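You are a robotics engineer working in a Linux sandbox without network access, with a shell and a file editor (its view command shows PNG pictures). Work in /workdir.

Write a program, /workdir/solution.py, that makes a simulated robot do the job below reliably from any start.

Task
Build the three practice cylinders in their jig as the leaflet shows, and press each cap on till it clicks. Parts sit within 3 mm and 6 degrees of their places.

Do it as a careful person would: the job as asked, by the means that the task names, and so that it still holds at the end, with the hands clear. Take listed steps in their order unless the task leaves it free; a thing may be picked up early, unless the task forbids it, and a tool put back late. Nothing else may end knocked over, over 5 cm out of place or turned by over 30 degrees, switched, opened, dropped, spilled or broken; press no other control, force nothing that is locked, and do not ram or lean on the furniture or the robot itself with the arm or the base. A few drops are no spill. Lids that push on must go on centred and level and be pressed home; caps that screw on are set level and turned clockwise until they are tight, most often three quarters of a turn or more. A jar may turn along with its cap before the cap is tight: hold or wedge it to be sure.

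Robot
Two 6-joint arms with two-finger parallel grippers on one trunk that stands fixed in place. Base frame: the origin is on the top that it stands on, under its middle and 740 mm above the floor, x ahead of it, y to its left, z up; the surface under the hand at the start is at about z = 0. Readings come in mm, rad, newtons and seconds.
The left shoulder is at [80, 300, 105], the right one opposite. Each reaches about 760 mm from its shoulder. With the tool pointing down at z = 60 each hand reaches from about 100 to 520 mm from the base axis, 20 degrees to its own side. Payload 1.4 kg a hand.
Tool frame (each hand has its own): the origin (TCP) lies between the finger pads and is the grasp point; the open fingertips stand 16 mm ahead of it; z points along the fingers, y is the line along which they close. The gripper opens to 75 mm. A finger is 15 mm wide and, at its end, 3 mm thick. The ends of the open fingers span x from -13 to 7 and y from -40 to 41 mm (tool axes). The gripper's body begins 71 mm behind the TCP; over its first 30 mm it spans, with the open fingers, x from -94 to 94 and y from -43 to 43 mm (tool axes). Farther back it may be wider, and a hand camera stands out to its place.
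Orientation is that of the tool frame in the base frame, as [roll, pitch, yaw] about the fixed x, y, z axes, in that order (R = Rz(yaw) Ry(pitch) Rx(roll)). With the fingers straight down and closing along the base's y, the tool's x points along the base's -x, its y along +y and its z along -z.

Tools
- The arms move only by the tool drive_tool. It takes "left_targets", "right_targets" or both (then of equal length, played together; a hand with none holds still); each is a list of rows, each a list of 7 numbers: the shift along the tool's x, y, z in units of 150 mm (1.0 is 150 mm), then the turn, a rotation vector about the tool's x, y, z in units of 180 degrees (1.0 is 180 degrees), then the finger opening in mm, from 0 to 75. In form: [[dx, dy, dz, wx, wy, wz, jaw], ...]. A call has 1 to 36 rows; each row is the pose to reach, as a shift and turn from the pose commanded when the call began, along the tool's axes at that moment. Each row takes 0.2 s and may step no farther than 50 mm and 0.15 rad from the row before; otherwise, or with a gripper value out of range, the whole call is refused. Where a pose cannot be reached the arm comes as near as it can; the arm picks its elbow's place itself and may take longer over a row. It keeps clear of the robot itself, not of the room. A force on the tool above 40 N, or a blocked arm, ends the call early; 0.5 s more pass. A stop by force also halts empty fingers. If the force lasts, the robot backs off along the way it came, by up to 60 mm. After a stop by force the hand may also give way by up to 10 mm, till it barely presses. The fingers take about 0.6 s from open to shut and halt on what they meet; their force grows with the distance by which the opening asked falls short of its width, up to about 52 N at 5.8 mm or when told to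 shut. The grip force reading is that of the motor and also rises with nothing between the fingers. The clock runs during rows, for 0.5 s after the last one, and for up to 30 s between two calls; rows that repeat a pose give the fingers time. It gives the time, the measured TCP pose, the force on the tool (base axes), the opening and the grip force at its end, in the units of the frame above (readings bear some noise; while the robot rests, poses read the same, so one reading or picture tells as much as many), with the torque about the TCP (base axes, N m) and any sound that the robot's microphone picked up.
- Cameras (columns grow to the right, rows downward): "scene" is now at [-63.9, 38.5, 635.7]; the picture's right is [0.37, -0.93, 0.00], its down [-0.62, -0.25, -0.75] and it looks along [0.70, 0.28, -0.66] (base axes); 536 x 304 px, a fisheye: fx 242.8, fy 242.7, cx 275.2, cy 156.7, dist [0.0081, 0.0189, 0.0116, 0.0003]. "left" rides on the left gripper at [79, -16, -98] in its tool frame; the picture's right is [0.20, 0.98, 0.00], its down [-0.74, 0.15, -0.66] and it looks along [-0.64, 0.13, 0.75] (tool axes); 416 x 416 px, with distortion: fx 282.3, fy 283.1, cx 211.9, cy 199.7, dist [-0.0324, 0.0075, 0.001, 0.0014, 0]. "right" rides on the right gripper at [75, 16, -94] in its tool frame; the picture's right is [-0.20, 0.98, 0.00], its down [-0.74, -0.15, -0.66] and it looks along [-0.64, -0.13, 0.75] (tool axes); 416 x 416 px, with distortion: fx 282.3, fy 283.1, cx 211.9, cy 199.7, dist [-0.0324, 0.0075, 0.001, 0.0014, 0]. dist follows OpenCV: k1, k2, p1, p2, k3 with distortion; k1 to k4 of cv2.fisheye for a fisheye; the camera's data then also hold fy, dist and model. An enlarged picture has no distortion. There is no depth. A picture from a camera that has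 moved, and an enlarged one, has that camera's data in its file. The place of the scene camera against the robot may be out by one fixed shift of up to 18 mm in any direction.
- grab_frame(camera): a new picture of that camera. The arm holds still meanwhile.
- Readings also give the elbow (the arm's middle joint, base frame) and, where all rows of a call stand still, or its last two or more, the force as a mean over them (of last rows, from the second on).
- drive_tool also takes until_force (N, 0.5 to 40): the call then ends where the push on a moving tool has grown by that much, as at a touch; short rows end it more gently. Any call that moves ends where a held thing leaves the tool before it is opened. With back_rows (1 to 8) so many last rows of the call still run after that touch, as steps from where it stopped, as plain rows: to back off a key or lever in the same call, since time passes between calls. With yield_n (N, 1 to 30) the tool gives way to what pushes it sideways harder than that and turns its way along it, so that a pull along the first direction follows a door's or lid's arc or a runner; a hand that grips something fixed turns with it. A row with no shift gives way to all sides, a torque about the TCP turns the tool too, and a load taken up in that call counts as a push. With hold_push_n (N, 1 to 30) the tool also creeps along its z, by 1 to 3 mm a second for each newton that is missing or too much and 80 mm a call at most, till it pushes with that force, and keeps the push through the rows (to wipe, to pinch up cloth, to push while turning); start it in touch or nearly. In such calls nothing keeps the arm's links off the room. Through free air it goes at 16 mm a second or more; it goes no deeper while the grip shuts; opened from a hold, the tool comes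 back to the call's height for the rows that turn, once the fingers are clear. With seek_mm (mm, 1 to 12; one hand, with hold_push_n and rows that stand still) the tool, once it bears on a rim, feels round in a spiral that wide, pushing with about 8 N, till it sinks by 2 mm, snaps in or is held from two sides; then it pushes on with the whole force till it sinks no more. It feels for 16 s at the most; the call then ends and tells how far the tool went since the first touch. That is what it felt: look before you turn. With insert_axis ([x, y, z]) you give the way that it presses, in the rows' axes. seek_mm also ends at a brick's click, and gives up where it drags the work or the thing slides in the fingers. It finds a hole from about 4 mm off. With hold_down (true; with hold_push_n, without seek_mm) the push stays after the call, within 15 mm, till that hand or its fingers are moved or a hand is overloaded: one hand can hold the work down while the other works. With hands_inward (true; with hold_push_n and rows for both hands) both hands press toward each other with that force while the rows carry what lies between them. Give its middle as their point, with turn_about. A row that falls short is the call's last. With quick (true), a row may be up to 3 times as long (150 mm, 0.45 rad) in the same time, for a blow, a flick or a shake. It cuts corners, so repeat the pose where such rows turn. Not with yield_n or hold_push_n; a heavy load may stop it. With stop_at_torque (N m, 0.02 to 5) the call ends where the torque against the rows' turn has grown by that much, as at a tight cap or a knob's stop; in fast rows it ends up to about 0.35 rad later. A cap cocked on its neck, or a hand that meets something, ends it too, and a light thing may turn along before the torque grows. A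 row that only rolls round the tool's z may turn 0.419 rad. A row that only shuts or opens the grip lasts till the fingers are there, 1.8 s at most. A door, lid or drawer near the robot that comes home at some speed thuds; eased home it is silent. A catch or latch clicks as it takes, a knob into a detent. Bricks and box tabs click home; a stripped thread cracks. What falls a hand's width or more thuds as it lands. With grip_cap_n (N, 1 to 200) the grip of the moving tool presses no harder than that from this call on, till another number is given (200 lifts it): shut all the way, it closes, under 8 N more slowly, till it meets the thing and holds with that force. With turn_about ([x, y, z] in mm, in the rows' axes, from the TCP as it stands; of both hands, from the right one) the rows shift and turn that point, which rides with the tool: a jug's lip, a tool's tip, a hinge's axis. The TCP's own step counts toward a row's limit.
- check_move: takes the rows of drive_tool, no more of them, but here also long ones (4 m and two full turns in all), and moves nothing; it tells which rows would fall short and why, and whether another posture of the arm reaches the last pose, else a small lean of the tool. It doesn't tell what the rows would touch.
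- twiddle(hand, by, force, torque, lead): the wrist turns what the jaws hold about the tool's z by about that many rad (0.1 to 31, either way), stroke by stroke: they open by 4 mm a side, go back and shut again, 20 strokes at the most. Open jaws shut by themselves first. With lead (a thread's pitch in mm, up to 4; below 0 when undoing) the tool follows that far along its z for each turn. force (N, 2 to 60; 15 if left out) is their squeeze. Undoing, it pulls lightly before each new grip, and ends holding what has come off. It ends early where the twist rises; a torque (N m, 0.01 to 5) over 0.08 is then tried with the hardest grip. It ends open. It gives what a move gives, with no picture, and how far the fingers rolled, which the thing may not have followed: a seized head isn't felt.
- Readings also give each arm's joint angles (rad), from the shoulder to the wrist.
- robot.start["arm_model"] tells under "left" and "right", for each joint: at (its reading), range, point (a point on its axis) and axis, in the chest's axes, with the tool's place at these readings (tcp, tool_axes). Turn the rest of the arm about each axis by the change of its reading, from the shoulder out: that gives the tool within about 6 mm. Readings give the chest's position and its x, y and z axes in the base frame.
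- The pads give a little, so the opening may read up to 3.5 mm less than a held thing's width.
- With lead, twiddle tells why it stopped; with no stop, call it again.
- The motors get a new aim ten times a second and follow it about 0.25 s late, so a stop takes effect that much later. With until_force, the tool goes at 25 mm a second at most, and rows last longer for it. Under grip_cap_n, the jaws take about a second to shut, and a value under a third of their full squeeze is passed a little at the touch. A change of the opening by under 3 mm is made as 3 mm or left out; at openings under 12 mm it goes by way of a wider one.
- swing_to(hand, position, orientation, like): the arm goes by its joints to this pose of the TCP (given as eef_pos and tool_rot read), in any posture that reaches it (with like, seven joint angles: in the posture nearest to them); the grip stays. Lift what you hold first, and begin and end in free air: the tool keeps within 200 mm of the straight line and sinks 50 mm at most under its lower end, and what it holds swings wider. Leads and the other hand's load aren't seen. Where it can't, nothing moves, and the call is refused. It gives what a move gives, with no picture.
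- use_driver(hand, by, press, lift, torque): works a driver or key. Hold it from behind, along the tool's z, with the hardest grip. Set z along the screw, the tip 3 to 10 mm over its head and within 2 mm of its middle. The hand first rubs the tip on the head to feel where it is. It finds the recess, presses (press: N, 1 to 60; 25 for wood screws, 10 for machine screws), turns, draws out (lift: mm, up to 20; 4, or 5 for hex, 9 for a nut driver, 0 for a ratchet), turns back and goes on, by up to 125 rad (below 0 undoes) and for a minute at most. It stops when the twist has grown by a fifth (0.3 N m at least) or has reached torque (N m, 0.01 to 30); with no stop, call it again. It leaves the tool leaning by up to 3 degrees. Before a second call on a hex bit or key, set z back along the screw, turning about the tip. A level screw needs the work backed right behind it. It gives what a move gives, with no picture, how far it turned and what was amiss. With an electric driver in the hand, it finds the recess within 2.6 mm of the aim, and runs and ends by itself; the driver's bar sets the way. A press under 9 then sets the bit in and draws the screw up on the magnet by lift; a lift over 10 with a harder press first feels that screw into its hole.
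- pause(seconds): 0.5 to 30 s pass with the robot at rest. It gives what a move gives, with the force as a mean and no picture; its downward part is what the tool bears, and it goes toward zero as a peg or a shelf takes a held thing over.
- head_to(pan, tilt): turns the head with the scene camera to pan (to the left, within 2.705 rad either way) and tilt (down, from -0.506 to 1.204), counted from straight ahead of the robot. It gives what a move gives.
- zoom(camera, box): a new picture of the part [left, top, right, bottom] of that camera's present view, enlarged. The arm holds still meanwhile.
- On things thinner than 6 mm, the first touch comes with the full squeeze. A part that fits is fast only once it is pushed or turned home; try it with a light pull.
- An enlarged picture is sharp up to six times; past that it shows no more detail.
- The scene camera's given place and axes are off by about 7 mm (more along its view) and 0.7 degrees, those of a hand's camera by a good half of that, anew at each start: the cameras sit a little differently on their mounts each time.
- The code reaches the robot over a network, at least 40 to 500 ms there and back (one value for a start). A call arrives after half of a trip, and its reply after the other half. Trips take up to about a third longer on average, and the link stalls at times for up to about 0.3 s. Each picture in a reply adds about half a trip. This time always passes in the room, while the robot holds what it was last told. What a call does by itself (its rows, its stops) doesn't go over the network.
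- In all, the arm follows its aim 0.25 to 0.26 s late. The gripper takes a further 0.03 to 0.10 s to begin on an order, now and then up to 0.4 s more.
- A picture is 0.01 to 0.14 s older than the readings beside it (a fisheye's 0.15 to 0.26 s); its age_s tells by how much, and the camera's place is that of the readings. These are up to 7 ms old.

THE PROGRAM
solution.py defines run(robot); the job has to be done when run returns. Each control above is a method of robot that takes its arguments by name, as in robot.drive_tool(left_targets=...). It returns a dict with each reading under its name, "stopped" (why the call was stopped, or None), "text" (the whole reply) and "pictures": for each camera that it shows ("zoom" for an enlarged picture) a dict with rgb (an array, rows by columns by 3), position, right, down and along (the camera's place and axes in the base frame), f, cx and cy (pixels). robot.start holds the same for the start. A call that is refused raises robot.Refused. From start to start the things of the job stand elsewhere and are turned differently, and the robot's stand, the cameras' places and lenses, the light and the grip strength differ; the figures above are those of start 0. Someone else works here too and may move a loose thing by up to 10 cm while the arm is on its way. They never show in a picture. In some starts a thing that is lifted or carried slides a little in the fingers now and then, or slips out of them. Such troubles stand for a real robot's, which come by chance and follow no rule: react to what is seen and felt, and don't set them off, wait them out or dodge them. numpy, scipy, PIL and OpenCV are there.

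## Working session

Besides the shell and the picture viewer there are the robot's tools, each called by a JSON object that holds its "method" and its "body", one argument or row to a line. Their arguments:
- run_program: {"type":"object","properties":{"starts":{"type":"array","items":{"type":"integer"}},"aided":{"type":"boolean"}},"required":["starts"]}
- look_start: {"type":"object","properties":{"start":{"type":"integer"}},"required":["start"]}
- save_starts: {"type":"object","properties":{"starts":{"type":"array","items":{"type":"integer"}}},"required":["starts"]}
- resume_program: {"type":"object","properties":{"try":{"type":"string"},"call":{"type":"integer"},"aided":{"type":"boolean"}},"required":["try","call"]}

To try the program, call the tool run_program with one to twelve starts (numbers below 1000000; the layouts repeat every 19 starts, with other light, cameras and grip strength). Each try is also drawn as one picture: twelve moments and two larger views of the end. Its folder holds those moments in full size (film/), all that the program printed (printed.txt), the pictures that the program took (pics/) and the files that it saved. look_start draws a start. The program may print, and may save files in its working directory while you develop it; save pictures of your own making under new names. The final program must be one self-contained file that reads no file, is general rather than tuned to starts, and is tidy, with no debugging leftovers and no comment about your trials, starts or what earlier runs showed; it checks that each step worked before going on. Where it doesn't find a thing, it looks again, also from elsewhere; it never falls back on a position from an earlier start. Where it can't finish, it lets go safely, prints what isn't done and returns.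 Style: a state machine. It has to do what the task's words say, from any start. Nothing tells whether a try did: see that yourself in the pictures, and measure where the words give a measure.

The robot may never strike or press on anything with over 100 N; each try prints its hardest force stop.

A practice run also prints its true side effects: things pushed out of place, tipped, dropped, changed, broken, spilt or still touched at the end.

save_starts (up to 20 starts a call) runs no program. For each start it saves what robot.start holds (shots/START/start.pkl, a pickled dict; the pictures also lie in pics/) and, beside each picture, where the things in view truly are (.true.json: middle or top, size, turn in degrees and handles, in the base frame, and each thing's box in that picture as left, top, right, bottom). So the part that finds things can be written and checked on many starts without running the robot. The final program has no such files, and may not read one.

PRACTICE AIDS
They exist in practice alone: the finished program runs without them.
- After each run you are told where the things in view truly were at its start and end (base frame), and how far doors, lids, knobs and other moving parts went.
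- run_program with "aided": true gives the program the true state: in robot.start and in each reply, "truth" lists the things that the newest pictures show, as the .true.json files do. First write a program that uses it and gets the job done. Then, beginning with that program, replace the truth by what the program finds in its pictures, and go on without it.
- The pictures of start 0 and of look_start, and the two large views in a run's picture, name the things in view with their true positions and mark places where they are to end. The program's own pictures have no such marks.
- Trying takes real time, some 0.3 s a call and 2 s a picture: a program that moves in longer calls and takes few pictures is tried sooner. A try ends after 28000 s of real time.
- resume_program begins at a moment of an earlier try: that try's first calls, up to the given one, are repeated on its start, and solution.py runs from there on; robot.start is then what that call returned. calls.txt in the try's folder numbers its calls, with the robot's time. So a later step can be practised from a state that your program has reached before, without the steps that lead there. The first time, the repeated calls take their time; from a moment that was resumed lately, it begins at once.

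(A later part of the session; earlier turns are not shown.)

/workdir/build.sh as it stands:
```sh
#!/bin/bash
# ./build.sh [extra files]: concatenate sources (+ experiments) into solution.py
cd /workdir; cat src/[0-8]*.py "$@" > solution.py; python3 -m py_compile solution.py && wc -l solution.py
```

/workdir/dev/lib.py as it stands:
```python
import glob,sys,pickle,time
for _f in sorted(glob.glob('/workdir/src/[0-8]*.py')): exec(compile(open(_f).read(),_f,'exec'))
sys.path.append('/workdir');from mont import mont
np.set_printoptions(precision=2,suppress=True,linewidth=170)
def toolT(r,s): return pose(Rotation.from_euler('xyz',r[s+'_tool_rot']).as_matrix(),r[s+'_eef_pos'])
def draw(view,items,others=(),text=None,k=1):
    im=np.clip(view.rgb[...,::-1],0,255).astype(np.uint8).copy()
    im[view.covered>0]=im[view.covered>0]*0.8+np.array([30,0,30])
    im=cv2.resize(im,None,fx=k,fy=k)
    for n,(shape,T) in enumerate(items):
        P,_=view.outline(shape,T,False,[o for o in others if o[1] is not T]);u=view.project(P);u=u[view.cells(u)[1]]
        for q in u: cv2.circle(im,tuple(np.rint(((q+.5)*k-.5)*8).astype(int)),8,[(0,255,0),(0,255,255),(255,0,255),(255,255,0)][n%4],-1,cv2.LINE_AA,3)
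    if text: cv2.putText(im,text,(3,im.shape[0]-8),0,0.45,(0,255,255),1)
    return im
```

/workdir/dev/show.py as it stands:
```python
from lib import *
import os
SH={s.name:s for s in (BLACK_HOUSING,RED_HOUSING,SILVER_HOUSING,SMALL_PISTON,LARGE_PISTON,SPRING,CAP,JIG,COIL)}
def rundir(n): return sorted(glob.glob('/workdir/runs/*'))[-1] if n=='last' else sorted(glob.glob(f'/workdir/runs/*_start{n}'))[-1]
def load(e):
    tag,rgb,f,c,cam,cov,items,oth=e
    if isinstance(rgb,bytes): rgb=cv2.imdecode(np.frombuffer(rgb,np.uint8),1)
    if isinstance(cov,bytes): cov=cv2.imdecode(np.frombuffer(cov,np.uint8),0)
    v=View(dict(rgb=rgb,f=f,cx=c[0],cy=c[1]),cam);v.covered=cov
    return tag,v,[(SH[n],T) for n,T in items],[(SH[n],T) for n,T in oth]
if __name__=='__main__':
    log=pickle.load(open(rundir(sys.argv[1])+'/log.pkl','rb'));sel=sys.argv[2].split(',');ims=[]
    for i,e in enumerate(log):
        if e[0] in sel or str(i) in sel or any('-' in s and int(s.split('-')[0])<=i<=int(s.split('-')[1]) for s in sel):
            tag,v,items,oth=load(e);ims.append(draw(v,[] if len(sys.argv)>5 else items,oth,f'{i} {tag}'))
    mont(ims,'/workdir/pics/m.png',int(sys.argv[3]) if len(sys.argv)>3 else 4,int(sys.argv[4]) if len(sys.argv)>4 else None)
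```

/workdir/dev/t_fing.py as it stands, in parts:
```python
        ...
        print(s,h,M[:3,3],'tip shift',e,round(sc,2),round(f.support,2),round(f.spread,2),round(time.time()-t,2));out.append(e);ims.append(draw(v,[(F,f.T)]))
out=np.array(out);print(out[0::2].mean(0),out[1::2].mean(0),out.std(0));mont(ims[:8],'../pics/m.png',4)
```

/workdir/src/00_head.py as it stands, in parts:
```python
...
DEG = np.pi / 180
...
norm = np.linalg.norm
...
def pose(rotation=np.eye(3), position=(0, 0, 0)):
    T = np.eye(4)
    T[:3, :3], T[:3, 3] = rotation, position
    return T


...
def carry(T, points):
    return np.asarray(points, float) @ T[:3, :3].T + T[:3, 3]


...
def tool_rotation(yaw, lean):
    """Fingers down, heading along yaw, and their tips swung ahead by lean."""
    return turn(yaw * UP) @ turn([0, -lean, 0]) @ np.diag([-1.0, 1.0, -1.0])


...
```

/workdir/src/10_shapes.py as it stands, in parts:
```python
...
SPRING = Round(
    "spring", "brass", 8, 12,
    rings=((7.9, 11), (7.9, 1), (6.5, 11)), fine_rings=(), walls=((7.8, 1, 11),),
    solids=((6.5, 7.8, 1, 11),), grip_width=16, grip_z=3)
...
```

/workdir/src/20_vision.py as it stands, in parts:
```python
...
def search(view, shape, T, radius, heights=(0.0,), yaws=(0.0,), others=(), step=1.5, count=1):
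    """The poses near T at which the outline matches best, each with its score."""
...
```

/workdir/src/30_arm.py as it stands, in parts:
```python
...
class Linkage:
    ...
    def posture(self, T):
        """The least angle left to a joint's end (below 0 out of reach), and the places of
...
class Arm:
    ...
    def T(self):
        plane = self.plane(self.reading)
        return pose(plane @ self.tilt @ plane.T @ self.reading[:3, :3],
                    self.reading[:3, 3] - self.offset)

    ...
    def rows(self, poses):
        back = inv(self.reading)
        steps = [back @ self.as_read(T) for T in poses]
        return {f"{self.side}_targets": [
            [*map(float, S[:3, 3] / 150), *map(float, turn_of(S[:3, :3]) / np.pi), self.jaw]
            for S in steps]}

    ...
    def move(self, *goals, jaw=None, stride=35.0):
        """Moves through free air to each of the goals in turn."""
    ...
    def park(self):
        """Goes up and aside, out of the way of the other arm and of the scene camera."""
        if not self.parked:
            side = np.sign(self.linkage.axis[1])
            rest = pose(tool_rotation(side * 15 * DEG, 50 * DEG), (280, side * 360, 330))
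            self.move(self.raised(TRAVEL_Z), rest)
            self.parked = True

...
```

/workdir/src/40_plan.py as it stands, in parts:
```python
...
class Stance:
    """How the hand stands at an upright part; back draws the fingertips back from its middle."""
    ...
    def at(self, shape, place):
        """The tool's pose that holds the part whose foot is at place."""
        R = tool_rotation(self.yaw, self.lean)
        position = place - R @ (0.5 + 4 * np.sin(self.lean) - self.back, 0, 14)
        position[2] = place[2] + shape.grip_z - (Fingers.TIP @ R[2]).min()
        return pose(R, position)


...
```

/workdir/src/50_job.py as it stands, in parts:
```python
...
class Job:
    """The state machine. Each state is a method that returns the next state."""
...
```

{"method": "run_program", "body": {
  "starts": [43,51,52,55]
}}

```text
start 43: the program ran to its end; ended at 1006 s after 866 calls; force stops 0; side effects: none; picture: runs/014_start43/film.png
truly, at the start (base frame, mm): cylinder housing middle [403.0, -36.0, 13.0], turned 117.0 degrees; small piston middle [402.0, 251.0, 19.0], turned 92.0 degrees; cylinder housing middle [252.0, 120.0, 13.0], turned -21.0 degrees; large piston middle [156.0, 211.0, 19.0], turned 126.0 degrees; cylinder housing middle [417.0, 130.0, 13.0], turned -90.0 degrees; large piston middle [172.0, 31.0, 19.0], turned 155.0 degrees; cylinder cap middle [289.0, -289.0, 7.0], turned -26.0 degrees; cylinder cap middle [483.0, -94.0, 7.0], turned -83.0 degrees; cylinder cap middle [94.0, -123.0, 7.0], turned -97.0 degrees; blanking block middle [370.0, -436.0, 14.0], turned -90.0 degrees; seal plate middle [280.0, -434.0, 12.0], turned -90.0 degrees; solenoid valve middle [370.0, -494.0, 26.0], turned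 -90.0 degrees; valve coil middle [450.0, -500.0, 14.0], turned -90.0 degrees; seal plate middle [280.0, -602.0, 12.0], turned -90.0 degrees; cylinder leaflet middle [644.0, -35.0, 133.0], turned -85.0 degrees
truly, at the end (base frame, mm): cylinder housing middle [333.0, 30.0, 19.0], turned 154.0 degrees; small piston middle [333.0, 30.0, 28.0], turned 106.0 degrees; cylinder housing middle [334.0, -40.0, 19.0], turned 23.0 degrees; large piston middle [138.0, 197.0, 19.0], turned 126.0 degrees; cylinder housing middle [333.0, -110.0, 19.0], turned -90.0 degrees; large piston middle [332.0, -110.0, 28.0], turned 81.0 degrees; cylinder cap middle [333.0, 30.0, 34.0], turned -25.0 degrees; cylinder cap middle [483.0, -94.0, 7.0], turned -83.0 degrees; cylinder cap middle [333.0, -110.0, 34.0], turned -112.0 degrees; seal plate middle [280.0, -434.0, 12.0], turned -90.0 degrees; blanking block middle [370.0, -436.0, 14.0], turned -90.0 degrees; seal plate middle [280.0, -490.0, 12.0], turned -90.0 degrees; solenoid valve middle [370.0, -494.0, 26.0], turned -90.0 degrees; seal plate middle [280.0, -546.0, 12.0], turned -90.0 degrees; solenoid valve middle [370.0, -552.0, 26.0], turned -90.0 degrees; valve coil middle [450.0, -500.0, 14.0], turned -90.0 degrees
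Done: red housing of the red cylinder
Trouble in 'approach': the black housing is not where it was
Done: black housing of the black cylinder
Done: silver housing of the silver cylinder
Done: large piston of the silver cylinder
Done: small piston of the black cylinder
Trouble in 'insert': the large piston does not go in
Trouble in 'insert': the large piston does not go in
Trouble in 'insert': the large piston does not go in
Trouble in 'insert': the large piston does not go in
Trouble in 'insert': the large piston does not go in
Trouble in 'insert': the large piston does not go in
Done: spring of the black cylinder
Done: spring of the silver cylinder
Done: cap of the black cylinder
Done: cap of the silver cylinder
Not done: large piston of the red cylinder
Not done: spring of the red cylinder
Not done: cap of the red cylinder
cpu 138

start 51: the program ran to its end; ended at 572 s after 599 calls; force stops 0; side effects: none; picture: runs/014_start51/film.png
truly, at the start (base frame, mm): cylinder housing middle [442.0, 139.0, 13.0], turned -23.0 degrees; small piston middle [259.0, -26.0, 19.0], turned -16.0 degrees; cylinder housing middle [343.0, 196.0, 13.0], turned -66.0 degrees; large piston middle [405.0, -114.0, 19.0], turned 150.0 degrees; cylinder housing middle [454.0, -265.0, 13.0], turned -179.0 degrees; large piston middle [263.0, -203.0, 19.0], turned 102.0 degrees; piston spring middle [478.0, -319.0, 6.0], turned -146.0 degrees; cylinder cap middle [166.0, -24.0, 7.0], turned 12.0 degrees; cylinder cap middle [178.0, -354.0, 7.0], turned 104.0 degrees; cylinder cap middle [336.0, -338.0, 7.0], turned -79.0 degrees; blanking block middle [370.0, -486.0, 14.0], turned -90.0 degrees; valve coil middle [450.0, -550.0, 14.0], turned -90.0 degrees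; seal plate middle [280.0, -596.0, 12.0], turned -90.0 degrees; cylinder leaflet middle [647.0, 15.0, 133.0], turned -90.0 degrees; solenoid valve middle [370.0, -660.0, 26.0], turned -90.0 degrees; seal plate middle [280.0, -652.0, 12.0], turned -90.0 degrees
truly, at the end (base frame, mm): cylinder housing middle [333.0, -20.0, 19.0], turned -12.0 degrees; cylinder housing middle [334.0, -90.0, 19.0], turned -65.0 degrees; cylinder housing middle [333.0, -160.0, 19.0], turned -179.0 degrees; large piston middle [333.0, -161.0, 28.0], turned 73.0 degrees; cylinder cap middle [333.0, -20.0, 34.0], turned 88.0 degrees; cylinder cap middle [333.0, -160.0, 34.0], turned 178.0 degrees; cylinder cap middle [334.0, -90.0, 34.0], turned -79.0 degrees; seal plate middle [280.0, -484.0, 12.0], turned -90.0 degrees; blanking block middle [370.0, -486.0, 14.0], turned -90.0 degrees; seal plate middle [280.0, -540.0, 12.0], turned -90.0 degrees; solenoid valve middle [370.0, -544.0, 26.0], turned -90.0 degrees; seal plate middle [280.0, -596.0, 12.0], turned -90.0 degrees; solenoid valve middle [370.0, -602.0, 26.0], turned -90.0 degrees; valve coil middle [450.0, -550.0, 14.0], turned -90.0 degrees; seal plate middle [280.0, -652.0, 12.0], turned -90.0 degrees; valve coil middle [450.0, -610.0, 14.0], turned -90.0 degrees
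Done: black housing of the black cylinder
Done: silver housing of the silver cylinder
Done: red housing of the red cylinder
Done: large piston of the red cylinder
Done: large piston of the silver cylinder
Trouble in 'insert': the small piston does not go in
Done: small piston of the black cylinder
Done: spring of the red cylinder
Done: spring of the silver cylinder
Trouble in 'approach': the spring is hemmed in
Trouble in 'approach': the spring is hemmed in
Trouble in 'approach': the spring is hemmed in
Done: spring of the black cylinder
Done: cap of the black cylinder
Done: cap of the red cylinder
Done: cap of the silver cylinder
cpu 114

start 52: the program ran to its end; ended at 501 s after 606 calls; force stops 0; side effects: none; picture: runs/014_start52/film.png
truly, at the start (base frame, mm): cylinder housing middle [326.0, 304.0, 13.0], turned 146.0 degrees; small piston middle [459.0, 59.0, 19.0], turned -135.0 degrees; cylinder housing middle [181.0, 79.0, 13.0], turned -126.0 degrees; large piston middle [417.0, 392.0, 19.0], turned 149.0 degrees; cylinder housing middle [177.0, -1.0, 13.0], turned -113.0 degrees; large piston middle [203.0, 280.0, 19.0], turned 105.0 degrees; piston spring middle [502.0, 154.0, 6.0], turned -32.0 degrees; cylinder cap middle [409.0, -219.0, 7.0], turned -75.0 degrees; cylinder cap middle [144.0, -270.0, 7.0], turned 171.0 degrees; cylinder cap middle [445.0, -141.0, 7.0], turned -55.0 degrees; blanking block middle [370.0, -386.0, 14.0], turned -90.0 degrees; seal plate middle [280.0, -384.0, 12.0], turned -90.0 degrees; solenoid valve middle [370.0, -444.0, 26.0], turned -90.0 degrees; valve coil middle [450.0, -450.0, 14.0], turned -90.0 degrees; seal plate middle [280.0, -440.0, 12.0], turned -90.0 degrees;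 solenoid valve middle [370.0, -502.0, 26.0], turned -90.0 degrees
truly, at the end (base frame, mm): cylinder housing middle [333.0, 81.0, 19.0], turned 146.0 degrees; cylinder housing middle [333.0, 11.0, 19.0], turned 155.0 degrees; large piston middle [333.0, -60.0, 28.0], turned 119.0 degrees; cylinder housing middle [333.0, -60.0, 19.0], turned 171.0 degrees; piston spring middle [332.0, -60.0, 21.0], turned -32.0 degrees; cylinder cap middle [333.0, 11.0, 34.0], turned -91.0 degrees; cylinder cap middle [144.0, -270.0, 7.0], turned 171.0 degrees; cylinder cap middle [333.0, 81.0, 34.0], turned -56.0 degrees; seal plate middle [280.0, -384.0, 12.0], turned -90.0 degrees; seal plate middle [280.0, -440.0, 12.0], turned -90.0 degrees; blanking block middle [370.0, -386.0, 14.0], turned -90.0 degrees; solenoid valve middle [370.0, -444.0, 26.0], turned -90.0 degrees; seal plate middle [280.0, -496.0, 12.0], turned -90.0 degrees; solenoid valve middle [370.0, -502.0, 26.0], turned -90.0 degrees; seal plate middle [280.0, -552.0, 12.0], turned -90.0 degrees; valve coil middle [450.0, -450.0, 14.0], turned -90.0 degrees
Done: black housing of the black cylinder
Done: red housing of the red cylinder
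Done: silver housing of the silver cylinder
Done: large piston of the silver cylinder
Done: small piston of the black cylinder
Done: large piston of the red cylinder
Done: spring of the black cylinder
Done: spring of the red cylinder
Done: spring of the silver cylinder
Done: cap of the red cylinder
Done: cap of the black cylinder
Trouble in 'approach': the cap is hemmed in
Trouble in 'approach': the cap is hemmed in
Trouble in 'approach': the cap is hemmed in
Trouble in 'approach': the cap is hemmed in
Trouble in 'approach': the cap is hemmed in
Trouble in 'approach': the cap is hemmed in
Not done: cap of the silver cylinder
cpu 131

start 55: the program ran to its end; ended at 587 s after 390 calls; force stops 0; side effects: none; picture: runs/014_start55/film.png
truly, at the start (base frame, mm): cylinder housing middle [431.0, -182.0, 13.0], turned 11.0 degrees; small piston middle [361.0, 291.0, 19.0], turned 18.0 degrees; cylinder housing middle [492.0, -41.0, 13.0], turned -162.0 degrees; large piston middle [491.0, 153.0, 19.0], turned -85.0 degrees; cylinder housing middle [259.0, 3.0, 13.0], turned -57.0 degrees; large piston middle [131.0, 233.0, 19.0], turned -167.0 degrees; piston spring middle [367.0, -291.0, 6.0], turned 108.0 degrees; cylinder cap middle [190.0, -239.0, 7.0], turned -19.0 degrees; cylinder cap middle [211.0, -99.0, 7.0], turned -36.0 degrees; cylinder cap middle [349.0, -236.0, 7.0], turned 94.0 degrees; blanking block middle [370.0, -436.0, 14.0], turned -90.0 degrees; seal plate middle [280.0, -434.0, 12.0], turned -90.0 degrees; solenoid valve middle [370.0, -494.0, 26.0], turned -90.0 degrees; valve coil middle [450.0, -500.0, 14.0], turned -90.0 degrees; valve coil middle [450.0, -560.0, 14.0], turned -90.0 degrees; seal plate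 middle [280.0, -546.0, 12.0], turned -90.0 degrees
truly, at the end (base frame, mm): cylinder housing middle [333.0, 30.0, 19.0], turned -3.0 degrees; small piston middle [332.0, 31.0, 28.0], turned 28.0 degrees; cylinder housing middle [333.0, -40.0, 19.0], turned -162.0 degrees; large piston middle [332.0, -110.0, 28.0], turned -114.0 degrees; cylinder housing middle [333.0, -110.0, 19.0], turned -71.0 degrees; large piston middle [332.0, -40.0, 28.0], turned -153.0 degrees; cylinder cap middle [333.0, -40.0, 34.0], turned -5.0 degrees; cylinder cap middle [333.0, 30.0, 34.0], turned -80.0 degrees; cylinder cap middle [333.0, -110.0, 34.0], turned 78.0 degrees; seal plate middle [280.0, -434.0, 12.0], turned -90.0 degrees; blanking block middle [370.0, -436.0, 14.0], turned -90.0 degrees; seal plate middle [280.0, -490.0, 12.0], turned -90.0 degrees; solenoid valve middle [370.0, -494.0, 26.0], turned -90.0 degrees; seal plate middle [280.0, -546.0, 12.0], turned -90.0 degrees; solenoid valve middle [370.0, -552.0, 26.0], turned -90.0 degrees; valve coil middle [450.0, -500.0, 14.0], turned -90.0 degrees
Done: black housing of the black cylinder
Done: silver housing of the silver cylinder
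Done: red housing of the red cylinder
Done: small piston of the black cylinder
Done: large piston of the silver cylinder
Done: large piston of the red cylinder
Done: spring of the silver cylinder
Done: spring of the red cylinder
Done: spring of the black cylinder
Done: cap of the silver cylinder
Done: cap of the black cylinder
Done: cap of the red cylinder
cpu 72
```

```bash
cd /workdir; f=runs/014_start43/notes.txt; awk '/===== large piston of the red/{c++} c>=1' $f | grep -v "  fit #.* jig\|CHOOSE\|REHEARSE" | head -60 | cut -c1-170; echo; f=runs/014_start51/notes.txt; awk '/===== small piston/{c++} c>=1' $f | grep -v "  fit #.* jig\|CHOOSE\|REHEARSE" | head -50 | cut -c1-170
```

```text
[216] ===== large piston of the red cylinder [156.7 202.7] left [   0.  -105.5   44.5] 0.00 cost 4.61 spot None
[216] APPROACH
[222]    mv approach/move 20 err [-1.2 -1.6  1.6] F [ 1.7 -3.   1. ] w 75.00  
[222]  parts approach #76 [('large piston', 157, 202, 0.54)]
[225]    mv approach/move 1 err [-0.3  1.8 -0.3] F [-0.8 -1.   1. ] w 27.90  
[225]  restance large piston of the red cylinder [156.7 202.7] left [   0.  -105.5   44.5] 0.00 cost 3.85 spot None
[225] GRASP
[225]  locate grasp #77 large piston sup 0.97 cl 0.80 98 d [0.7 0.9 2. ] tilt [ 0.2 -0.3] black
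[226]    mv grasp/move 2 err [0.6 0.  0.5] F [ 1.5 -2.2  1.7] w 27.90  
[226]  locate grasp #78 large piston sup 0.92 cl 0.78 99 d [-0.4 -0.8 -0.2] tilt [-0.  0.] black
[228]    mv grasp/lower 5 err [-0.5 -0.3  0.3] F [ 0.4 -0.4  2.1] w 27.90  
[229]    mv grasp/grip 1 err [ 0.4  0.2 -0.5] F [-0.4  0.5  3.5] w 8.50  
[229] CARRY
[231]    mv carry/move 4 err [0.1 0.3 0.5] F [-0.6  1.3 -1.9] w 8.50  
[236]    mv carry/move 24 err [-0.3 -1.3 -0.2] F [-1.2  1.4  0.7] w 8.50  
[236]  locate measure_held #79 large piston sup 0.96 cl 0.79 55 d [ 1.1  0.2 -0. ] tilt [-0.6  0.6] black
[236] ALIGN
[236]   fit #80 large piston sup 0.80 51 d [ 0.  -0.1 -0.2]
[236]   foot [ 3.3 -1.1 64.2] tilt [-0.7 -0.3] F [-1.2  1.4  0.7] steady True off [-2.5 -4.6  2.7]
[239]    mv hover/move 6 err [-0.3  2.  -2.7] F [ 1.7 -2.   1.4] w 8.50  
[239]   fit #81 large piston sup 0.84 50 d [ 0.  -0.2 -0. ]
[239]   foot [ 0.5  2.6 28.6] tilt [ 0.2 -0.5] F [ 1.7 -2.   1.4] steady True off [-3.5 -4.8  2.4]
[241]    mv hover/move 4 err [-0.1  0.2  0. ] F [ 2.9 -3.3  0.9] w 8.50  
[241]   fit #82 large piston sup 0.84 49 d [-0. -0. -0.]
[241]   foot [-0.1  0.2 30.8] tilt [ 0.  -0.1] F [ 2.9 -3.3  0.9] steady True off [-3.5 -4.8  2.7]
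[241] INSERT
[244]    mv insert/lower 12 err [-0.5 -1.2  3.1] F [-0.9  0.1  0.4] w 8.50  
[244]   fit #83 large piston sup 0.25 48 d [0.3 0.1 0.1]
[244]   foot [ 0.1 -1.  11.7] tilt [-0.1  0.2] F [-0.9  0.1  0.4] steady False off [-4.  -5.1  2.1]
[246]    mv insert/lower 2 err [ 0.3 -0.2  2.5] F [ 3.2 -2.4  7.4] w 8.50  
[246]   fit #84 large piston sup 0.28 47 d [0.2 0.4 0.3]
[246]   foot [ 0.1 -1.  10.7] tilt [-0.   0.2] F [ 3.2 -2.4  7.4] steady False off [-3.8 -4.8  1.9]
[247]    mv insert/lower 2 err [-0.5 -0.3  1.7] F [-1.9  5.5  7.2] w 8.50  
[247]   fit #85 large piston sup 0.31 48 d [0.3 0.2 0.2]
[247]   foot [ 0.1 -1.  10.6] tilt [-0.1  0.7] F [-1.9  5.5  7.2] steady False off [-4.2 -4.9  0.9]
[248]    mv insert/lower 2 err [ 0.3 -0.6  3.7] F [-3.9  5.6 -1.1] w 8.50 stopped in row 2 (left hand): the force on the tool changed by as much as was asked; the command
[248]   fit #86 large piston sup 0.24 49 d [0.2 0.3 0.2]
[248]   foot [ 0.  -1.1 10.7] tilt [0.  0.3] F [-3.9  5.6 -1.1] steady False off [-3.9 -4.7  1.9]
[251]    mv insert/move 6 err [ 0.7 -1.2 -1.4] F [-3.9  3.2 -2.3] w 8.50  
[251]  locate measure_held #87 large piston sup 0.93 cl 0.77 55 d [ 0.   0.  -0.1] tilt [-0.5  0.1] black
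[251] ALIGN
[251]   fit #88 large piston sup 0.80 49 d [ 0.  -0.  -0.2]
[251]   foot [-0.2 -2.1 64.1] tilt [-0.5 -0.1] F [-3.9  3.2 -2.3] steady True off [-2.7 -4.6  2.4]
[253]    mv hover/move 6 err [-1.2  1.  -0.6] F [ 1.6 -1.2  0.8] w 8.50  
[253]   fit #89 large piston sup 0.78 49 d [ 0.  -0.1 -0. ]
[253]   foot [-0.2  1.7 30.3] tilt [-0.  -0.5] F [ 1.6 -1.2  0.8] steady True off [-3.7 -4.9  2.5]
[255]    mv hover/move 4 err [ 0.4 -0.1  1.7] F [1.  0.2 1.9] w 8.50  
[255]   fit #90 large piston sup 0.86 49 d [-0.   0.  -0.1]
[255]   foot [ 0.2  0.  33. ] tilt [ 0.  -0.1] F [1.  0.2 1.9] steady True off [-3.5 -4.9  2.2]
[255] INSERT
[259]    mv insert/lower 13 err [-0.3 -0.4  2.3] F [ 1.3 -1.1  6.2] w 8.50  
[259]   fit #91 large piston sup 0.26 47 d [0.3 0.3 0.3]
[259]   foot [ 0.3 -0.3 10.5] tilt [-0.1  0. ] F [ 1.3 -1.1  6.2] steady False off [-4.  -5.1  1.9]
[260]    mv insert/lower 2 err [-0.2  0.2  1.3] F [-1.2  4.5  5.7] w 8.50  
[260]   fit #92 large piston sup 0.35 48 d [0.3 0.1 0.2]
[260]   foot [ 0.3 -0.3 10.6] tilt [0.1 0.4] F [-1.2  4.5  5.7] steady False off [-4.5 -5.   0.7]
[261]    mv insert/lower 2 err [ 0.1 -0.3  2.3] F [ 2.7 -0.3 12.3] w 8.50  
[261]   fit #93 large piston sup 0.29 48 d [0.3 0.2 0.2]
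[261]   foot [ 0.3 -0.3 10.6] tilt [0.1 0.4] F [ 2.7 -0.3 12.3] steady False off [-4.6 -5.1  0.4]
[263]    mv insert/lower 2 err [0.6 0.3 2. ] F [-0.5  3.6 13.5] w 8.50  

[166] ===== small piston of the black cylinder [254.3 -16.3] left [ 10.  -60.5  -0.5] 0.00 cost 0.02 spot None
[170]    mv park/move 11 err [ 0.7 -2.1  2.9] F [1.6 0.6 1.6] w 75.00  
[170] APPROACH
[175]    mv approach/move 20 err [-0.7 -1.2  1.5] F [-0.7 -0.5  0. ] w 74.40  
[175]  parts approach #60 [('small piston', 255, -16, 0.57), ('spring', 498, -4, 0.52), ('small piston', 573, -26, 0.16)]
[177]    mv approach/move 1 err [-0.5  1.7 -1.8] F [-0.9  1.  -1.9] w 28.50  
[177]  restance small piston of the black cylinder [254.3 -16.3] left [ 10.  -60.5  -0.5] 0.00 cost 0.01 spot None
[177] GRASP
[177]  locate grasp #61 small piston sup 0.91 cl 0.66 87 d [1.  0.8 1.6] tilt [-0.4  0.4] silver
[178]    mv grasp/move 1 err [-0.7 -0.4  0.2] F [-0.1 -1.9  1.5] w 28.50  
[178]  locate grasp #62 small piston sup 0.97 cl 0.75 87 d [-0.2 -0.1 -0.1] tilt [-0.1  0.2] silver
[180]    mv grasp/lower 5 err [-0.9  0.3  2.3] F [-0.9  0.7  0.8] w 28.50  
[181]    mv grasp/grip 1 err [ 0.2  0.2 -1. ] F [-2.7  2.6  0.4] w 8.40  
[181] CARRY
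[183]    mv carry/move 4 err [ 0.6 -0.2 -2. ] F [-1.2  2.  -3. ] w 8.40  
[185]    mv carry/move 10 err [-0.6  0.3  2.8] F [-4.5  4.8 -2.4] w 8.40  
[185]  locate measure_held #63 small piston sup 0.89 cl 0.67 53 d [ 0.4 -0.8  0.7] tilt [-0.2  0.6] silver
[185] ALIGN
[185]   fit #64 small piston sup 0.78 50 d [-0.2 -0.1 -0.3]
[185]   foot [-0.  -1.9 68.5] tilt [-1.1  1.5] F [-4.5  4.8 -2.4] steady True off [10.4 -5.5  1.7]
[188]    mv hover/move 6 err [0.3 0.6 0.4] F [0.7 0.  1.6] w 8.40  
[188]   fit #65 small piston sup 0.92 49 d [-0.2 -0.1  0.2]
[188]   foot [ 2.9  2.7 31.6] tilt [ 0.1 -0.5] F [0.7 0.  1.6] steady True off [ 7.7 -7.2  1.5]
[189]    mv hover/move 4 err [ 0.4  0.3 -2.4] F [-0.8  1.3 -2. ] w 8.40  
[189]   fit #66 small piston sup 0.92 49 d [-0.1 -0.1  0.1]
[189]   foot [ 0.2  1.  28.3] tilt [ 0.3 -0.4] F [-0.8  1.3 -2. ] steady True off [ 7.8 -7.6  1.8]
[191]    mv hover/move 4 err [-0.3 -0.5  0.1] F [ 2.4 -2.6  1. ] w 8.40  
[191]   fit #67 small piston sup 0.96 49 d [-0.2 -0.1  0.2]
[191]   foot [-0.2 -0.5 31. ] tilt [-0.  -0.1] F [ 2.4 -2.6  1. ] steady True off [ 7.7 -7.5  1.9]
[191] INSERT
[194]    mv insert/lower 12 err [ 0.1 -0.8  2. ] F [ 1.4 -0.8  3.4] w 8.40  
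[194]   fit #68 small piston sup 0.31 48 d [ 0.3 -0.1  0.2]
[194]   foot [ 0.2 -1.  10.6] tilt [-0.1  0.1] F [ 1.4 -0.8  3.4] steady False off [ 7.5 -7.6  1.3]
[195]    mv insert/lower 2 err [ 0.2 -0.   2.2] F [ 3.1 -2.9  9. ] w 8.40  
[195]   fit #69 small piston sup 0.25 48 d [ 0.4 -0.3  0.1]
[195]   foot [ 0.1 -1.  10.6] tilt [-0.2  0.2] F [ 3.1 -2.9  9. ] steady False off [ 7.8 -7.3  0.9]
[196]    mv insert/lower 2 err [-0.2 -0.2  2.1] F [ 2.6 -2.4 11.6] w 8.40  
[196]   fit #70 small piston sup 0.27 48 d [ 0.2 -0.1  0.1]
[196]   foot [ 0.1 -1.  10.6] tilt [-0.3  0.4] F [ 2.6 -2.4 11.6] steady False off [ 7.6 -7.1  0.4]
[197]    mv insert/lower 2 err [ 0.2 -0.2  2.2] F [ 1.  -1.4 15.2] w 8.40  
[197]   fit #71 small piston sup 0.29 48 d [ 0.2 -0.1  0.1]
[197]   foot [ 0.1 -1.  10.5] tilt [-0.5  0.6] F [ 1.  -1.4 15.2] steady False off [ 7.8 -6.9  0.1]
[199]    mv insert/move 6 err [ 0.9  0.  -8.2] F [-2.1  2.  -1.4] w 8.40  
[199]  locate measure_held #72 small piston sup 0.91 cl 0.74 53 d [-0.1  0.1  0.2] tilt [-0.3 -0. ] silver
[199] ALIGN
[199]   fit #73 small piston sup 0.86 50 d [-0.3 -0.2 -0.3]
[199]   foot [-0.  -1.  56.3] tilt [-0.5  0.1] F [-2.1  2.  -1.4] steady True off [ 8.7 -6.7  1.8]
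[201]    mv hover/move 5 err [-0.6  0.6  1. ] F [ 1.1 -0.5  0.6] w 8.40  
[201]   fit #74 small piston sup 0.92 50 d [-0.2 -0.2  0.1]
[201]   foot [ 0.1  1.7 32.3] tilt [ 0.1 -0.4] F [ 1.1 -0.5  0.6] steady True off [ 7.9 -7.5  1.5]
```

```bash
cd /workdir; f=runs/014_start52/notes.txt; awk '/===== cap of the silver/{c++} c>=1' $f | grep -v "  fit #.* jig\|CHOOSE\|REHEARSE" | head -48 | cut -c1-170 | uniq -c; echo; f=runs/014_start51/notes.txt; awk '/===== spring of the black/{c++} c>=1' $f | grep "=====\|!!\|restance\|approach/move" | tail -n 32 | cut -c1-170; grep -A12 "===== large piston of the red" runs/014_start55/notes.txt | cut -c1-170 | tail -22;  grep -B6 -A3 "!! approach" runs/014_start43/notes.txt | cut -c1-270
```

```text
      1 [356] ===== cap of the silver cylinder [ 143.1 -277.3] right [10.  45.5  0.5] 0.00 cost 9.01 spot None
      1 [356]   blocked 1
      1 [356] ===== cap of the silver cylinder [ 143.1 -277.3] right [10.  15.5  0.5] 0.00 cost 9.32 spot None
      1 [356]   blocked 1
      1 [356] ===== cap of the silver cylinder [ 143.1 -277.3] right [15.  45.5  0.5] 0.00 cost 9.58 spot None
      1 [356]   blocked 1
      1 [356] ===== cap of the silver cylinder [ 143.1 -277.3] right [10.  30.5  0.5] 0.00 cost 9.60 spot None
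      1 [356]   blocked 1
      1 [356] ===== cap of the silver cylinder [ 143.1 -277.3] right [10.   0.5  0.5] 0.00 cost 9.71 spot None
      1 [356]   blocked 2
      1 [356] ===== cap of the silver cylinder [ 143.1 -277.3] right [15.   0.5  0.5] 0.00 cost 9.90 spot None
      1 [356]   blocked 2
      1 [356] ===== cap of the silver cylinder [ 143.1 -277.3] right [15.  15.5  0.5] 0.00 cost 9.97 spot None
      1 [356]   blocked 1
      1 [356] ===== cap of the silver cylinder [ 143.1 -277.3] right [5.  0.5 0.5] 0.00 cost 10.08 spot None
      1 [356]   blocked 3
      1 [356] ===== cap of the silver cylinder [ 143.1 -277.3] right [ 5.  45.5  0.5] 0.00 cost 10.09 spot None
      1 [356]   blocked 1
      1 [356] ===== cap of the silver cylinder [ 143.1 -277.3] right [ 0.  15.5  0.5] 0.00 cost 10.09 spot None
      1 [356]   blocked 2
      1 [356] ===== cap of the silver cylinder [ 143.1 -277.3] right [ 5.  15.5  0.5] 0.00 cost 10.11 spot None
      1 [356]   blocked 2
      1 [356] ===== cap of the silver cylinder [ 143.1 -277.3] right [15.  30.5  0.5] 0.00 cost 10.23 spot None
      1 [356]   blocked 1
      1 [356] ===== cap of the silver cylinder [ 143.1 -277.3] right [10.  60.5  0.5] 0.00 cost 10.40 spot None
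      1 [356]   blocked 2
      1 [356] ===== cap of the silver cylinder [ 143.1 -277.3] right [ 0.  30.5  0.5] 0.00 cost 10.41 spot None
      1 [356]   blocked 1
      1 [356] ===== cap of the silver cylinder [ 143.1 -277.3] right [20.   0.5  0.5] 0.00 cost 10.48 spot None
      1 [356]   blocked 2
      1 [356] ===== cap of the silver cylinder [ 143.1 -277.3] right [ 5.  30.5  0.5] 0.00 cost 10.49 spot None
      1 [356]   blocked 1
      1 [356] ===== cap of the silver cylinder [ 143.1 -277.3] right [ 10.  -14.5   0.5] 0.00 cost 10.60 spot None
      1 [356]   blocked 2
      1 [356] ===== cap of the silver cylinder [ 143.1 -277.3] right [ 0.  45.5  0.5] 0.00 cost 10.64 spot None
      1 [356]   blocked 2
      1 [356] ===== cap of the silver cylinder [ 143.1 -277.3] right [0.  0.5 0.5] 0.00 cost 10.71 spot None
      1 [356]   blocked 3
      1 [356] ===== cap of the silver cylinder [ 143.1 -277.3] right [ 5.  60.5  0.5] 0.00 cost 10.83 spot None
      1 [356]   blocked 2
      1 [356] ===== cap of the silver cylinder [ 143.1 -277.3] right [ 20.  -14.5   0.5] 0.00 cost 11.08 spot None
      1 [356]   blocked 2
      1 [356] ===== cap of the silver cylinder [ 143.1 -277.3] right [25.  15.5  0.5] 0.00 cost 11.31 spot None
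      1 [356]   blocked 1
      1 [356] ===== cap of the silver cylinder [ 143.1 -277.3] right [25.  30.5  0.5] 0.00 cost 11.40 spot None
      1 [356]   blocked 1
      1 [356] ===== cap of the silver cylinder [ 143.1 -277.3] right [15.  90.5  0.5] 0.00 cost 11.45 spot None
      1 [356]   blocked 1

[400] ===== spring of the black cylinder [ 124.  -248.6] right [-10.  -30.5  59.5] 0.00 cost 11.31 spot [ 210. -100.    0.]
[400] ===== spring of the black cylinder [ 124.  -248.6] right [-10.  -15.5  59.5] 0.00 cost 11.32 spot [ 210. -100.    0.]
[400] ===== spring of the black cylinder [ 124.  -248.6] right [-10.   59.5  59.5] 0.00 cost 11.58 spot [ 210. -100.    0.]
[400] ===== spring of the black cylinder [ 124.  -248.6] right [30.  29.5 29.5] 0.00 cost 11.64 spot [ 430. -100.    0.]
[400] ===== spring of the black cylinder [ 124.  -248.6] right [-20.  -30.5  59.5] 0.00 cost 11.31 spot [ 190. -180.    0.]
[400] ===== spring of the black cylinder [ 124.  -248.6] right [-20.   89.5  59.5] 0.00 cost 11.39 spot [ 190. -180.    0.]
[400] ===== spring of the black cylinder [ 124.  -248.6] right [-10.   -0.5  59.5] 0.00 cost 11.79 spot [ 210. -100.    0.]
[400] ===== spring of the black cylinder [ 124.  -248.6] right [-10.  104.5  59.5] 0.00 cost 11.80 spot [ 210. -100.    0.]
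[400] ===== spring of the black cylinder [ 124.  -248.6] right [-10.  -45.5  59.5] 0.00 cost 12.17 spot [ 210. -100.    0.]
[400] ===== spring of the black cylinder [ 124.  -248.6] right [30.  14.5 29.5] 0.00 cost 12.23 spot [ 430. -100.    0.]
[400] ===== spring of the black cylinder [ 124.  -248.6] right [-20.  104.5  59.5] 0.00 cost 12.27 spot [ 190. -180.    0.]
[400] ===== spring of the black cylinder [ 124.  -248.6] right [  0.  -75.5  -0.5] 0.00 cost 14.76 spot None
[400] ===== spring of the black cylinder [ 124.  -248.6] right [-20.  -15.5  59.5] 0.00 cost 12.87 spot [ 190. -180.    0.]
[416]    mv approach/move 13 err [ 3.2 -0.6  0.9] F [0.2 0.1 1. ] w 75.00  
[419]    mv approach/move 1 err [-0.8 -0.8 -0.5] F [ 0.2 -0.2  0.4] w 34.20  
[419]  restance spring of the black cylinder [ 124.  -248.6] right [-20.  -15.5  59.5] 0.00 cost 12.37 spot [ 190. -180.    0.]
[438] ===== spring of the black cylinder [ 190.9 -180.1] right [ 5.  89.5 -0.5] 0.00 cost 0.37 spot None
[441]    mv approach/move 10 err [-1.3 -0.9  0.9] F [-0.2  1.4  0.4] w 75.00  
[444]    mv approach/move 1 err [-0.5  0.1  0.7] F [-0.6  0.   1.9] w 34.20  
[444]  restance spring of the black cylinder [ 190.9 -180.1] right [ 5.  89.5 -0.5] 0.00 cost 0.03 spot None
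[465] ===== cap of the black cylinder [159.9 -13.5] left [ 10.  -75.5  -0.5] 0.00 cost 0.02 spot None
[476]    mv approach/move 22 err [-3.2  0.7  0.7] F [-0.8  3.5 -2.2] w 75.00  
[478]    mv approach/move 1 err [-0.4  0.3  0.4] F [-2.   3.2 -1.6] w 57.90  
[478]  restance cap of the black cylinder [159.9 -13.5] left [ 10.  -75.5  -0.5] 0.00 cost 0.01 spot None
[506] ===== cap of the red cylinder [ 326.8 -328. ] right [10.  -0.5 -0.5] 0.00 cost 0.02 spot None
[514]    mv approach/move 10 err [-2.6  3.6  0.9] F [-0.3  0.7  1.6] w 74.70  
[516]    mv approach/move 1 err [ 0.6  0.8 -0.4] F [-0.9  0.7  1.9] w 57.90  
[516]  restance cap of the red cylinder [ 326.8 -328. ] right [10.  -0.5 -0.5] 0.00 cost 0.01 spot None
[537] ===== cap of the silver cylinder [ 169.6 -343.3] right [  0.  -75.5  -0.5] 0.00 cost 6.12 spot None
[542]    mv approach/move 15 err [ 2.  -1.6  0.6] F [ 1.3 -1.3  0.9] w 75.00  
[544]    mv approach/move 1 err [-1.7  1.1  0.1] F [0.4 0.2 1.3] w 57.90  
[544]  restance cap of the silver cylinder [ 169.6 -343.3] right [  0.  -75.5  -0.5] 0.00 cost 5.88 spot None
[261]   blocked 1
[261]   blocked 0
[261]   blocked 1
[261]   blocked 1
[261]   blocked 0
[267]    mv approach/move 3 err [-2.  -1.6  1.8] F [ 1.  -0.8  1.9] w 28.20  
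[267]  restance large piston of the red cylinder [145.  227.9] left [-10.  -15.9 -15.9] 0.00 cost 12.53 spot [290. 140.   0.]
[267] GRASP
--
[287] ===== large piston of the red cylinder [290.2 140.1] left [ 10.  -30.9 -15.9] 0.00 cost 0.15 spot None
[287] REHEARSE
[287] APPROACH
[290]    mv approach/move 7 err [-2.1 -1.2  2. ] F [ 2.5 -1.   0.6] w 74.40  
[290]  parts approach #70 [('large piston', 286, 139, 0.51)]
[293]    mv approach/move 1 err [ 0.9 -0.   0.5] F [ 2.4 -0.2  0.7] w 27.60  
[293]  restance large piston of the red cylinder [290.2 140.1] left [ 10.  -30.9 -15.9] 0.00 cost 0.15 spot None
[293] GRASP
[293]  locate grasp #71 large piston sup 0.96 cl 0.82 100 d [ 3.7 -1.6 -4.2] tilt [-0.   2.3] black
[296]    mv grasp/move 2 err [0.2 1.8 0.4] F [ 0.8 -1.4  0.5] w 27.60  
[296]  locate grasp #72 large piston sup 0.98 cl 0.84 99 d [0.8 0.8 0.2] tilt [0.2 0.7] black
[298]    mv grasp/lower 5 err [-0.8  0.2 -2.1] F [-2.5  0.9  0.4] w 27.60  
[300]    mv grasp/grip 1 err [-0.4 -1.2 -0.4] F [ 1.7 -0.2  0.6] w 8.70  
[60] ===== black housing of the black cylinder [401.8 -45.9] right [10.  29.5 -0.5] 0.00 cost 3.77 spot None
[60] REHEARSE
[66]    mv park/move 19 err [ 0.8 -0.9  3.6] F [ 0.5 -1.2 -3. ] w 74.80  
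[66] APPROACH
[70]    mv approach/move 16 err [-1.7  0.1  1.7] F [2.1 1.2 1.1] w 75.00  
[70]  parts approach #19 [('cap', 479, -104, 0.6), ('black housing', 421, 0, 0.51), ('silver housing', 413, 120, 0.27), ('small piston', 427, 140, 0.14)]
[70] !! approach Trouble('the black housing is not where it was')
[70] RECOVER
[70] SURVEY
[75]    mv park/move 16 err [-0.5 -1.4 -1.8] F [1.1 0.2 0.2] w 75.00  
```

```bash
cd /workdir; f=runs/014_start52/notes.txt; grep -n "APPROACH" $f | tail -6 | cut -d: -f1 | while read n; do sed -n "$((n-2)),$((n+40))p" $f | grep -v "REHEARSE" | awk '/!! approach/{print;exit} /blocked/{printf "%s ",$3;next} {print}' | cut -c1-170; done
```

```text
[356] ===== cap of the silver cylinder [ 143.1 -277.3] right [-10.  -14.5  60.5] 0.00 cost 11.10 spot [210. -80.   0.]
[356] APPROACH
[369]    mv approach/move 15 err [ 1.5  0.2 -0.2] F [-1.2  1.2  0.2] w 75.00  
[369]  parts approach #125 [('cap', 138, -286, 0.75)]
1 0 0 0 [369] !! approach Trouble('the cap is hemmed in')
[374] ===== cap of the silver cylinder [ 143.2 -276.8] right [-20.  -29.5  15.5] 0.00 cost 12.48 spot [ 230. -160.    0.]
[374] APPROACH
[394]    mv approach/move 15 err [ 3.7 -1.7  1.2] F [0.2 0.6 0.4] w 75.00  
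[394]  parts approach #134 [('cap', 141, -279, 0.83)]
0 1 2 0 1 1 0 1 1 0 0 [394] !! approach Trouble('the cap is hemmed in')
[400] ===== cap of the silver cylinder [ 142.7 -277.6] right [-20.  -29.5  15.5] 0.00 cost 12.94 spot [ 230. -160.    0.]
[400] APPROACH
[418]    mv approach/move 15 err [ 2.7 -1.   1.5] F [0.  0.9 0.9] w 75.00  
[418]  parts approach #143 [('cap', 143, -277, 0.83)]
0 1 1 0 1 1 0 1 1 0 0 [418] !! approach Trouble('the cap is hemmed in')
[424] ===== cap of the silver cylinder [ 143. -277.] right [-20.  -29.5  15.5] 0.00 cost 12.68 spot [ 230. -160.    0.]
[424] APPROACH
[443]    mv approach/move 15 err [ 3.1 -1.9  0.5] F [0.6 1.5 1.5] w 75.00  
[443]  parts approach #152 [('cap', 143, -278, 0.83)]
0 1 2 0 1 1 0 1 1 0 0 [443] !! approach Trouble('the cap is hemmed in')
[449] ===== cap of the silver cylinder [ 143.2 -276.7] right [-20.  -29.5  15.5] 0.00 cost 12.61 spot [ 230. -160.    0.]
[449] APPROACH
[468]    mv approach/move 15 err [ 1.6 -1.6  1.2] F [-0.4 -0.7  0.8] w 75.00  
[468]  parts approach #161 [('cap', 143, -277, 0.83)]
0 1 1 0 1 1 0 1 1 0 0 [468] !! approach Trouble('the cap is hemmed in')
[474] ===== cap of the silver cylinder [ 142.7 -277.6] right [-20.  -29.5  15.5] 0.00 cost 12.87 spot [ 230. -160.    0.]
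[474] APPROACH
[493]    mv approach/move 15 err [ 3.3 -0.6  0.2] F [0.6 1.5 1.3] w 75.00  
[493]  parts approach #170 [('cap', 143, -277, 0.83)]
1 1 1 0 1 1 0 1 1 0 0 [493] !! approach Trouble('the cap is hemmed in')
```

```bash
cd /workdir; cat > exp3.py <<'E'

def run(robot):
    import pickle
    job=Job(robot);out=[];rng=np.random.default_rng(int(robot.start['left_eef_pos'][0]*10))
    for a in job.arms: a.park()
    a=job.arms[1];a.move(pose(tool_rotation(0,0),(300,-300,90)))
    while len(out)<330:
        lean,dy,z,a.jaw=rng.uniform(-40,30)*DEG,rng.uniform(-110,110)*DEG,rng.choice([0,0,20,45,70]),float(rng.choice([28,34,58,75]))
        Ts=[Stance(dy,lean).at(SPRING,np.array([60.+r,-300,z])) for r in np.arange(190,50,-4)]
        Ts=[T for T in Ts if a.linkage.posture(T)[0]>0.03]
        if len(Ts)<8: continue
        r=robot.check_move(**a.rows(Ts))
        out.append((lean,dy,z,a.jaw,Ts,r['text']))
    pickle.dump(out,open('probe.pkl','wb'));print(a.T[:3,3])
E
./build.sh exp3.py
```

```text
1518 solution.py
```

{"method": "run_program", "body": {
  "starts": [32,33],
  "aided": true
}}

```text
start 32: the program ran to its end; ended at 56 s after 333 calls; force stops 0; side effects: none; picture: runs/015_start32/film.png
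truly, at the start (base frame, mm): cylinder housing middle [442.0, 139.0, 13.0], turned -23.0 degrees; small piston middle [259.0, -26.0, 19.0], turned -16.0 degrees; cylinder housing middle [343.0, 196.0, 13.0], turned -66.0 degrees; large piston middle [405.0, -114.0, 19.0], turned 150.0 degrees; cylinder housing middle [454.0, -265.0, 13.0], turned -179.0 degrees; large piston middle [263.0, -203.0, 19.0], turned 102.0 degrees; piston spring middle [478.0, -319.0, 6.0], turned -146.0 degrees; cylinder cap middle [166.0, -24.0, 7.0], turned 12.0 degrees; cylinder cap middle [336.0, -338.0, 7.0], turned -79.0 degrees; blanking block middle [370.0, -486.0, 14.0], turned -90.0 degrees; valve coil middle [450.0, -550.0, 14.0], turned -90.0 degrees; seal plate middle [280.0, -596.0, 12.0], turned -90.0 degrees; cylinder leaflet middle [647.0, 15.0, 133.0], turned -90.0 degrees; solenoid valve middle [370.0, -660.0, 26.0], turned -90.0 degrees; seal plate middle [280.0, -652.0, 12.0], turned -90.0 degrees
truly, at the end (base frame, mm): cylinder housing middle [442.0, 139.0, 13.0], turned -23.0 degrees; small piston middle [259.0, -26.0, 19.0], turned -16.0 degrees; cylinder housing middle [343.0, 196.0, 13.0], turned -66.0 degrees; large piston middle [405.0, -114.0, 19.0], turned 150.0 degrees; cylinder housing middle [454.0, -265.0, 13.0], turned -179.0 degrees; large piston middle [263.0, -203.0, 19.0], turned 102.0 degrees; piston spring middle [478.0, -319.0, 6.0], turned -146.0 degrees; cylinder cap middle [166.0, -24.0, 7.0], turned 12.0 degrees; cylinder cap middle [178.0, -354.0, 7.0], turned 104.0 degrees; cylinder cap middle [336.0, -338.0, 7.0], turned -79.0 degrees; seal plate middle [280.0, -484.0, 12.0], turned -90.0 degrees; blanking block middle [370.0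, -486.0, 14.0], turned -90.0 degrees; solenoid valve middle [370.0, -544.0, 26.0], turned -90.0 degrees; valve coil middle [450.0, -550.0, 14.0], turned -90.0 degrees; valve coil middle [450.0, -610.0, 14.0], turned -90.0 degrees
[ 302.  -300.    91.1]

start 33: the program ran to its end; ended at 51 s after 333 calls; force stops 0; side effects: none; picture: runs/015_start33/film.png
truly, at the start (base frame, mm): cylinder housing middle [326.0, 304.0, 13.0], turned 146.0 degrees; cylinder housing middle [181.0, 79.0, 13.0], turned -126.0 degrees; large piston middle [417.0, 392.0, 19.0], turned 149.0 degrees; cylinder housing middle [177.0, -1.0, 13.0], turned -113.0 degrees; large piston middle [203.0, 280.0, 19.0], turned 105.0 degrees; piston spring middle [502.0, 154.0, 6.0], turned -32.0 degrees; cylinder cap middle [409.0, -219.0, 7.0], turned -75.0 degrees; cylinder cap middle [144.0, -270.0, 7.0], turned 171.0 degrees; cylinder cap middle [445.0, -141.0, 7.0], turned -55.0 degrees; blanking block middle [370.0, -386.0, 14.0], turned -90.0 degrees; seal plate middle [280.0, -384.0, 12.0], turned -90.0 degrees; solenoid valve middle [370.0, -444.0, 26.0], turned -90.0 degrees; valve coil middle [450.0, -450.0, 14.0], turned -90.0 degrees; seal plate middle [280.0, -440.0, 12.0], turned -90.0 degrees; solenoid valve middle [370.0, -502.0, 26.0], turned -90.0 degrees; valve coil middle [450.0, -510.0, 14.0], turned -90.0 degrees
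truly, at the end (base frame, mm): cylinder housing middle [326.0, 304.0, 13.0], turned 146.0 degrees; cylinder housing middle [181.0, 79.0, 13.0], turned -126.0 degrees; large piston middle [417.0, 392.0, 19.0], turned 149.0 degrees; cylinder housing middle [177.0, -1.0, 13.0], turned -113.0 degrees; large piston middle [203.0, 280.0, 19.0], turned 105.0 degrees; piston spring middle [502.0, 154.0, 6.0], turned -32.0 degrees; cylinder cap middle [409.0, -219.0, 7.0], turned -75.0 degrees; cylinder cap middle [144.0, -270.0, 7.0], turned 171.0 degrees; cylinder cap middle [445.0, -141.0, 7.0], turned -55.0 degrees; seal plate middle [280.0, -384.0, 12.0], turned -90.0 degrees; blanking block middle [370.0, -386.0, 14.0], turned -90.0 degrees; seal plate middle [280.0, -440.0, 12.0], turned -90.0 degrees; solenoid valve middle [370.0, -444.0, 26.0], turned -90.0 degrees; seal plate middle [280.0, -496.0, 12.0], turned -90.0 degrees; solenoid valve middle [370.0, -502.0, 26.0], turned -90.0 degrees; valve coil middle [450.0, -510.0, 14.0], turned -90.0 degrees
[ 301.7 -301.2   92.2]
```

```bash
cd /workdir/dev; cat > t_probe.py <<'E'
from lib import *
import re
import matplotlib;matplotlib.use('Agg');import matplotlib.pyplot as plt
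d=sum((pickle.load(open(f,'rb')) for f in glob.glob('../runs/015*/probe.pkl')),[]);R=[]
for lean,dy,z,jaw,Ts,t in d:
    m=re.search(r'short: rows? ([\d, ]+)\(row (\d+): ([^;]*);',t)
    if not m: R.append((lean,dy,z,jaw,len(Ts),0,Ts));continue
    rows=[int(x) for x in m[1].split(',')]
    k=len(Ts)
    while k in rows: k-=1
    R.append((lean,dy,z,jaw,k,1 if 'body' in m[3] and k>0 else 2,Ts))
print(Counter(r[5] for r in R))
pickle.dump(R,open('probeR.pkl','wb'))
fig,ax=plt.subplots(1,3,figsize=(15,5))
for a,zs in zip(ax,((0,),(20,),(45,70))):
    for lean,dy,z,jaw,k,kind,Ts in R:
        if z in zs and kind<2:
            T=Ts[k-1];r=norm((carry(T,(0.5+4*np.sin(lean),0,14))-(60,-300,0))[:2]);a.text(dy/DEG,lean/DEG,f'{r:.0f}',color=plt.cm.jet((r-60)/110),fontsize=8,ha='center')
    a.set_xlim(-115,115);a.set_ylim(-42,32);a.set_title(str(zs))
plt.tight_layout();plt.savefig('../pics/m.png',dpi=90)
E
python3 t_probe.py
```

```text
Traceback (most recent call last):
  File "/workdir/dev/t_probe.py", line 3, in <module>
    import matplotlib;matplotlib.use('Agg');import matplotlib.pyplot as plt
    ^^^^^^^^^^^^^^^^^
ModuleNotFoundError: No module named 'matplotlib'
```

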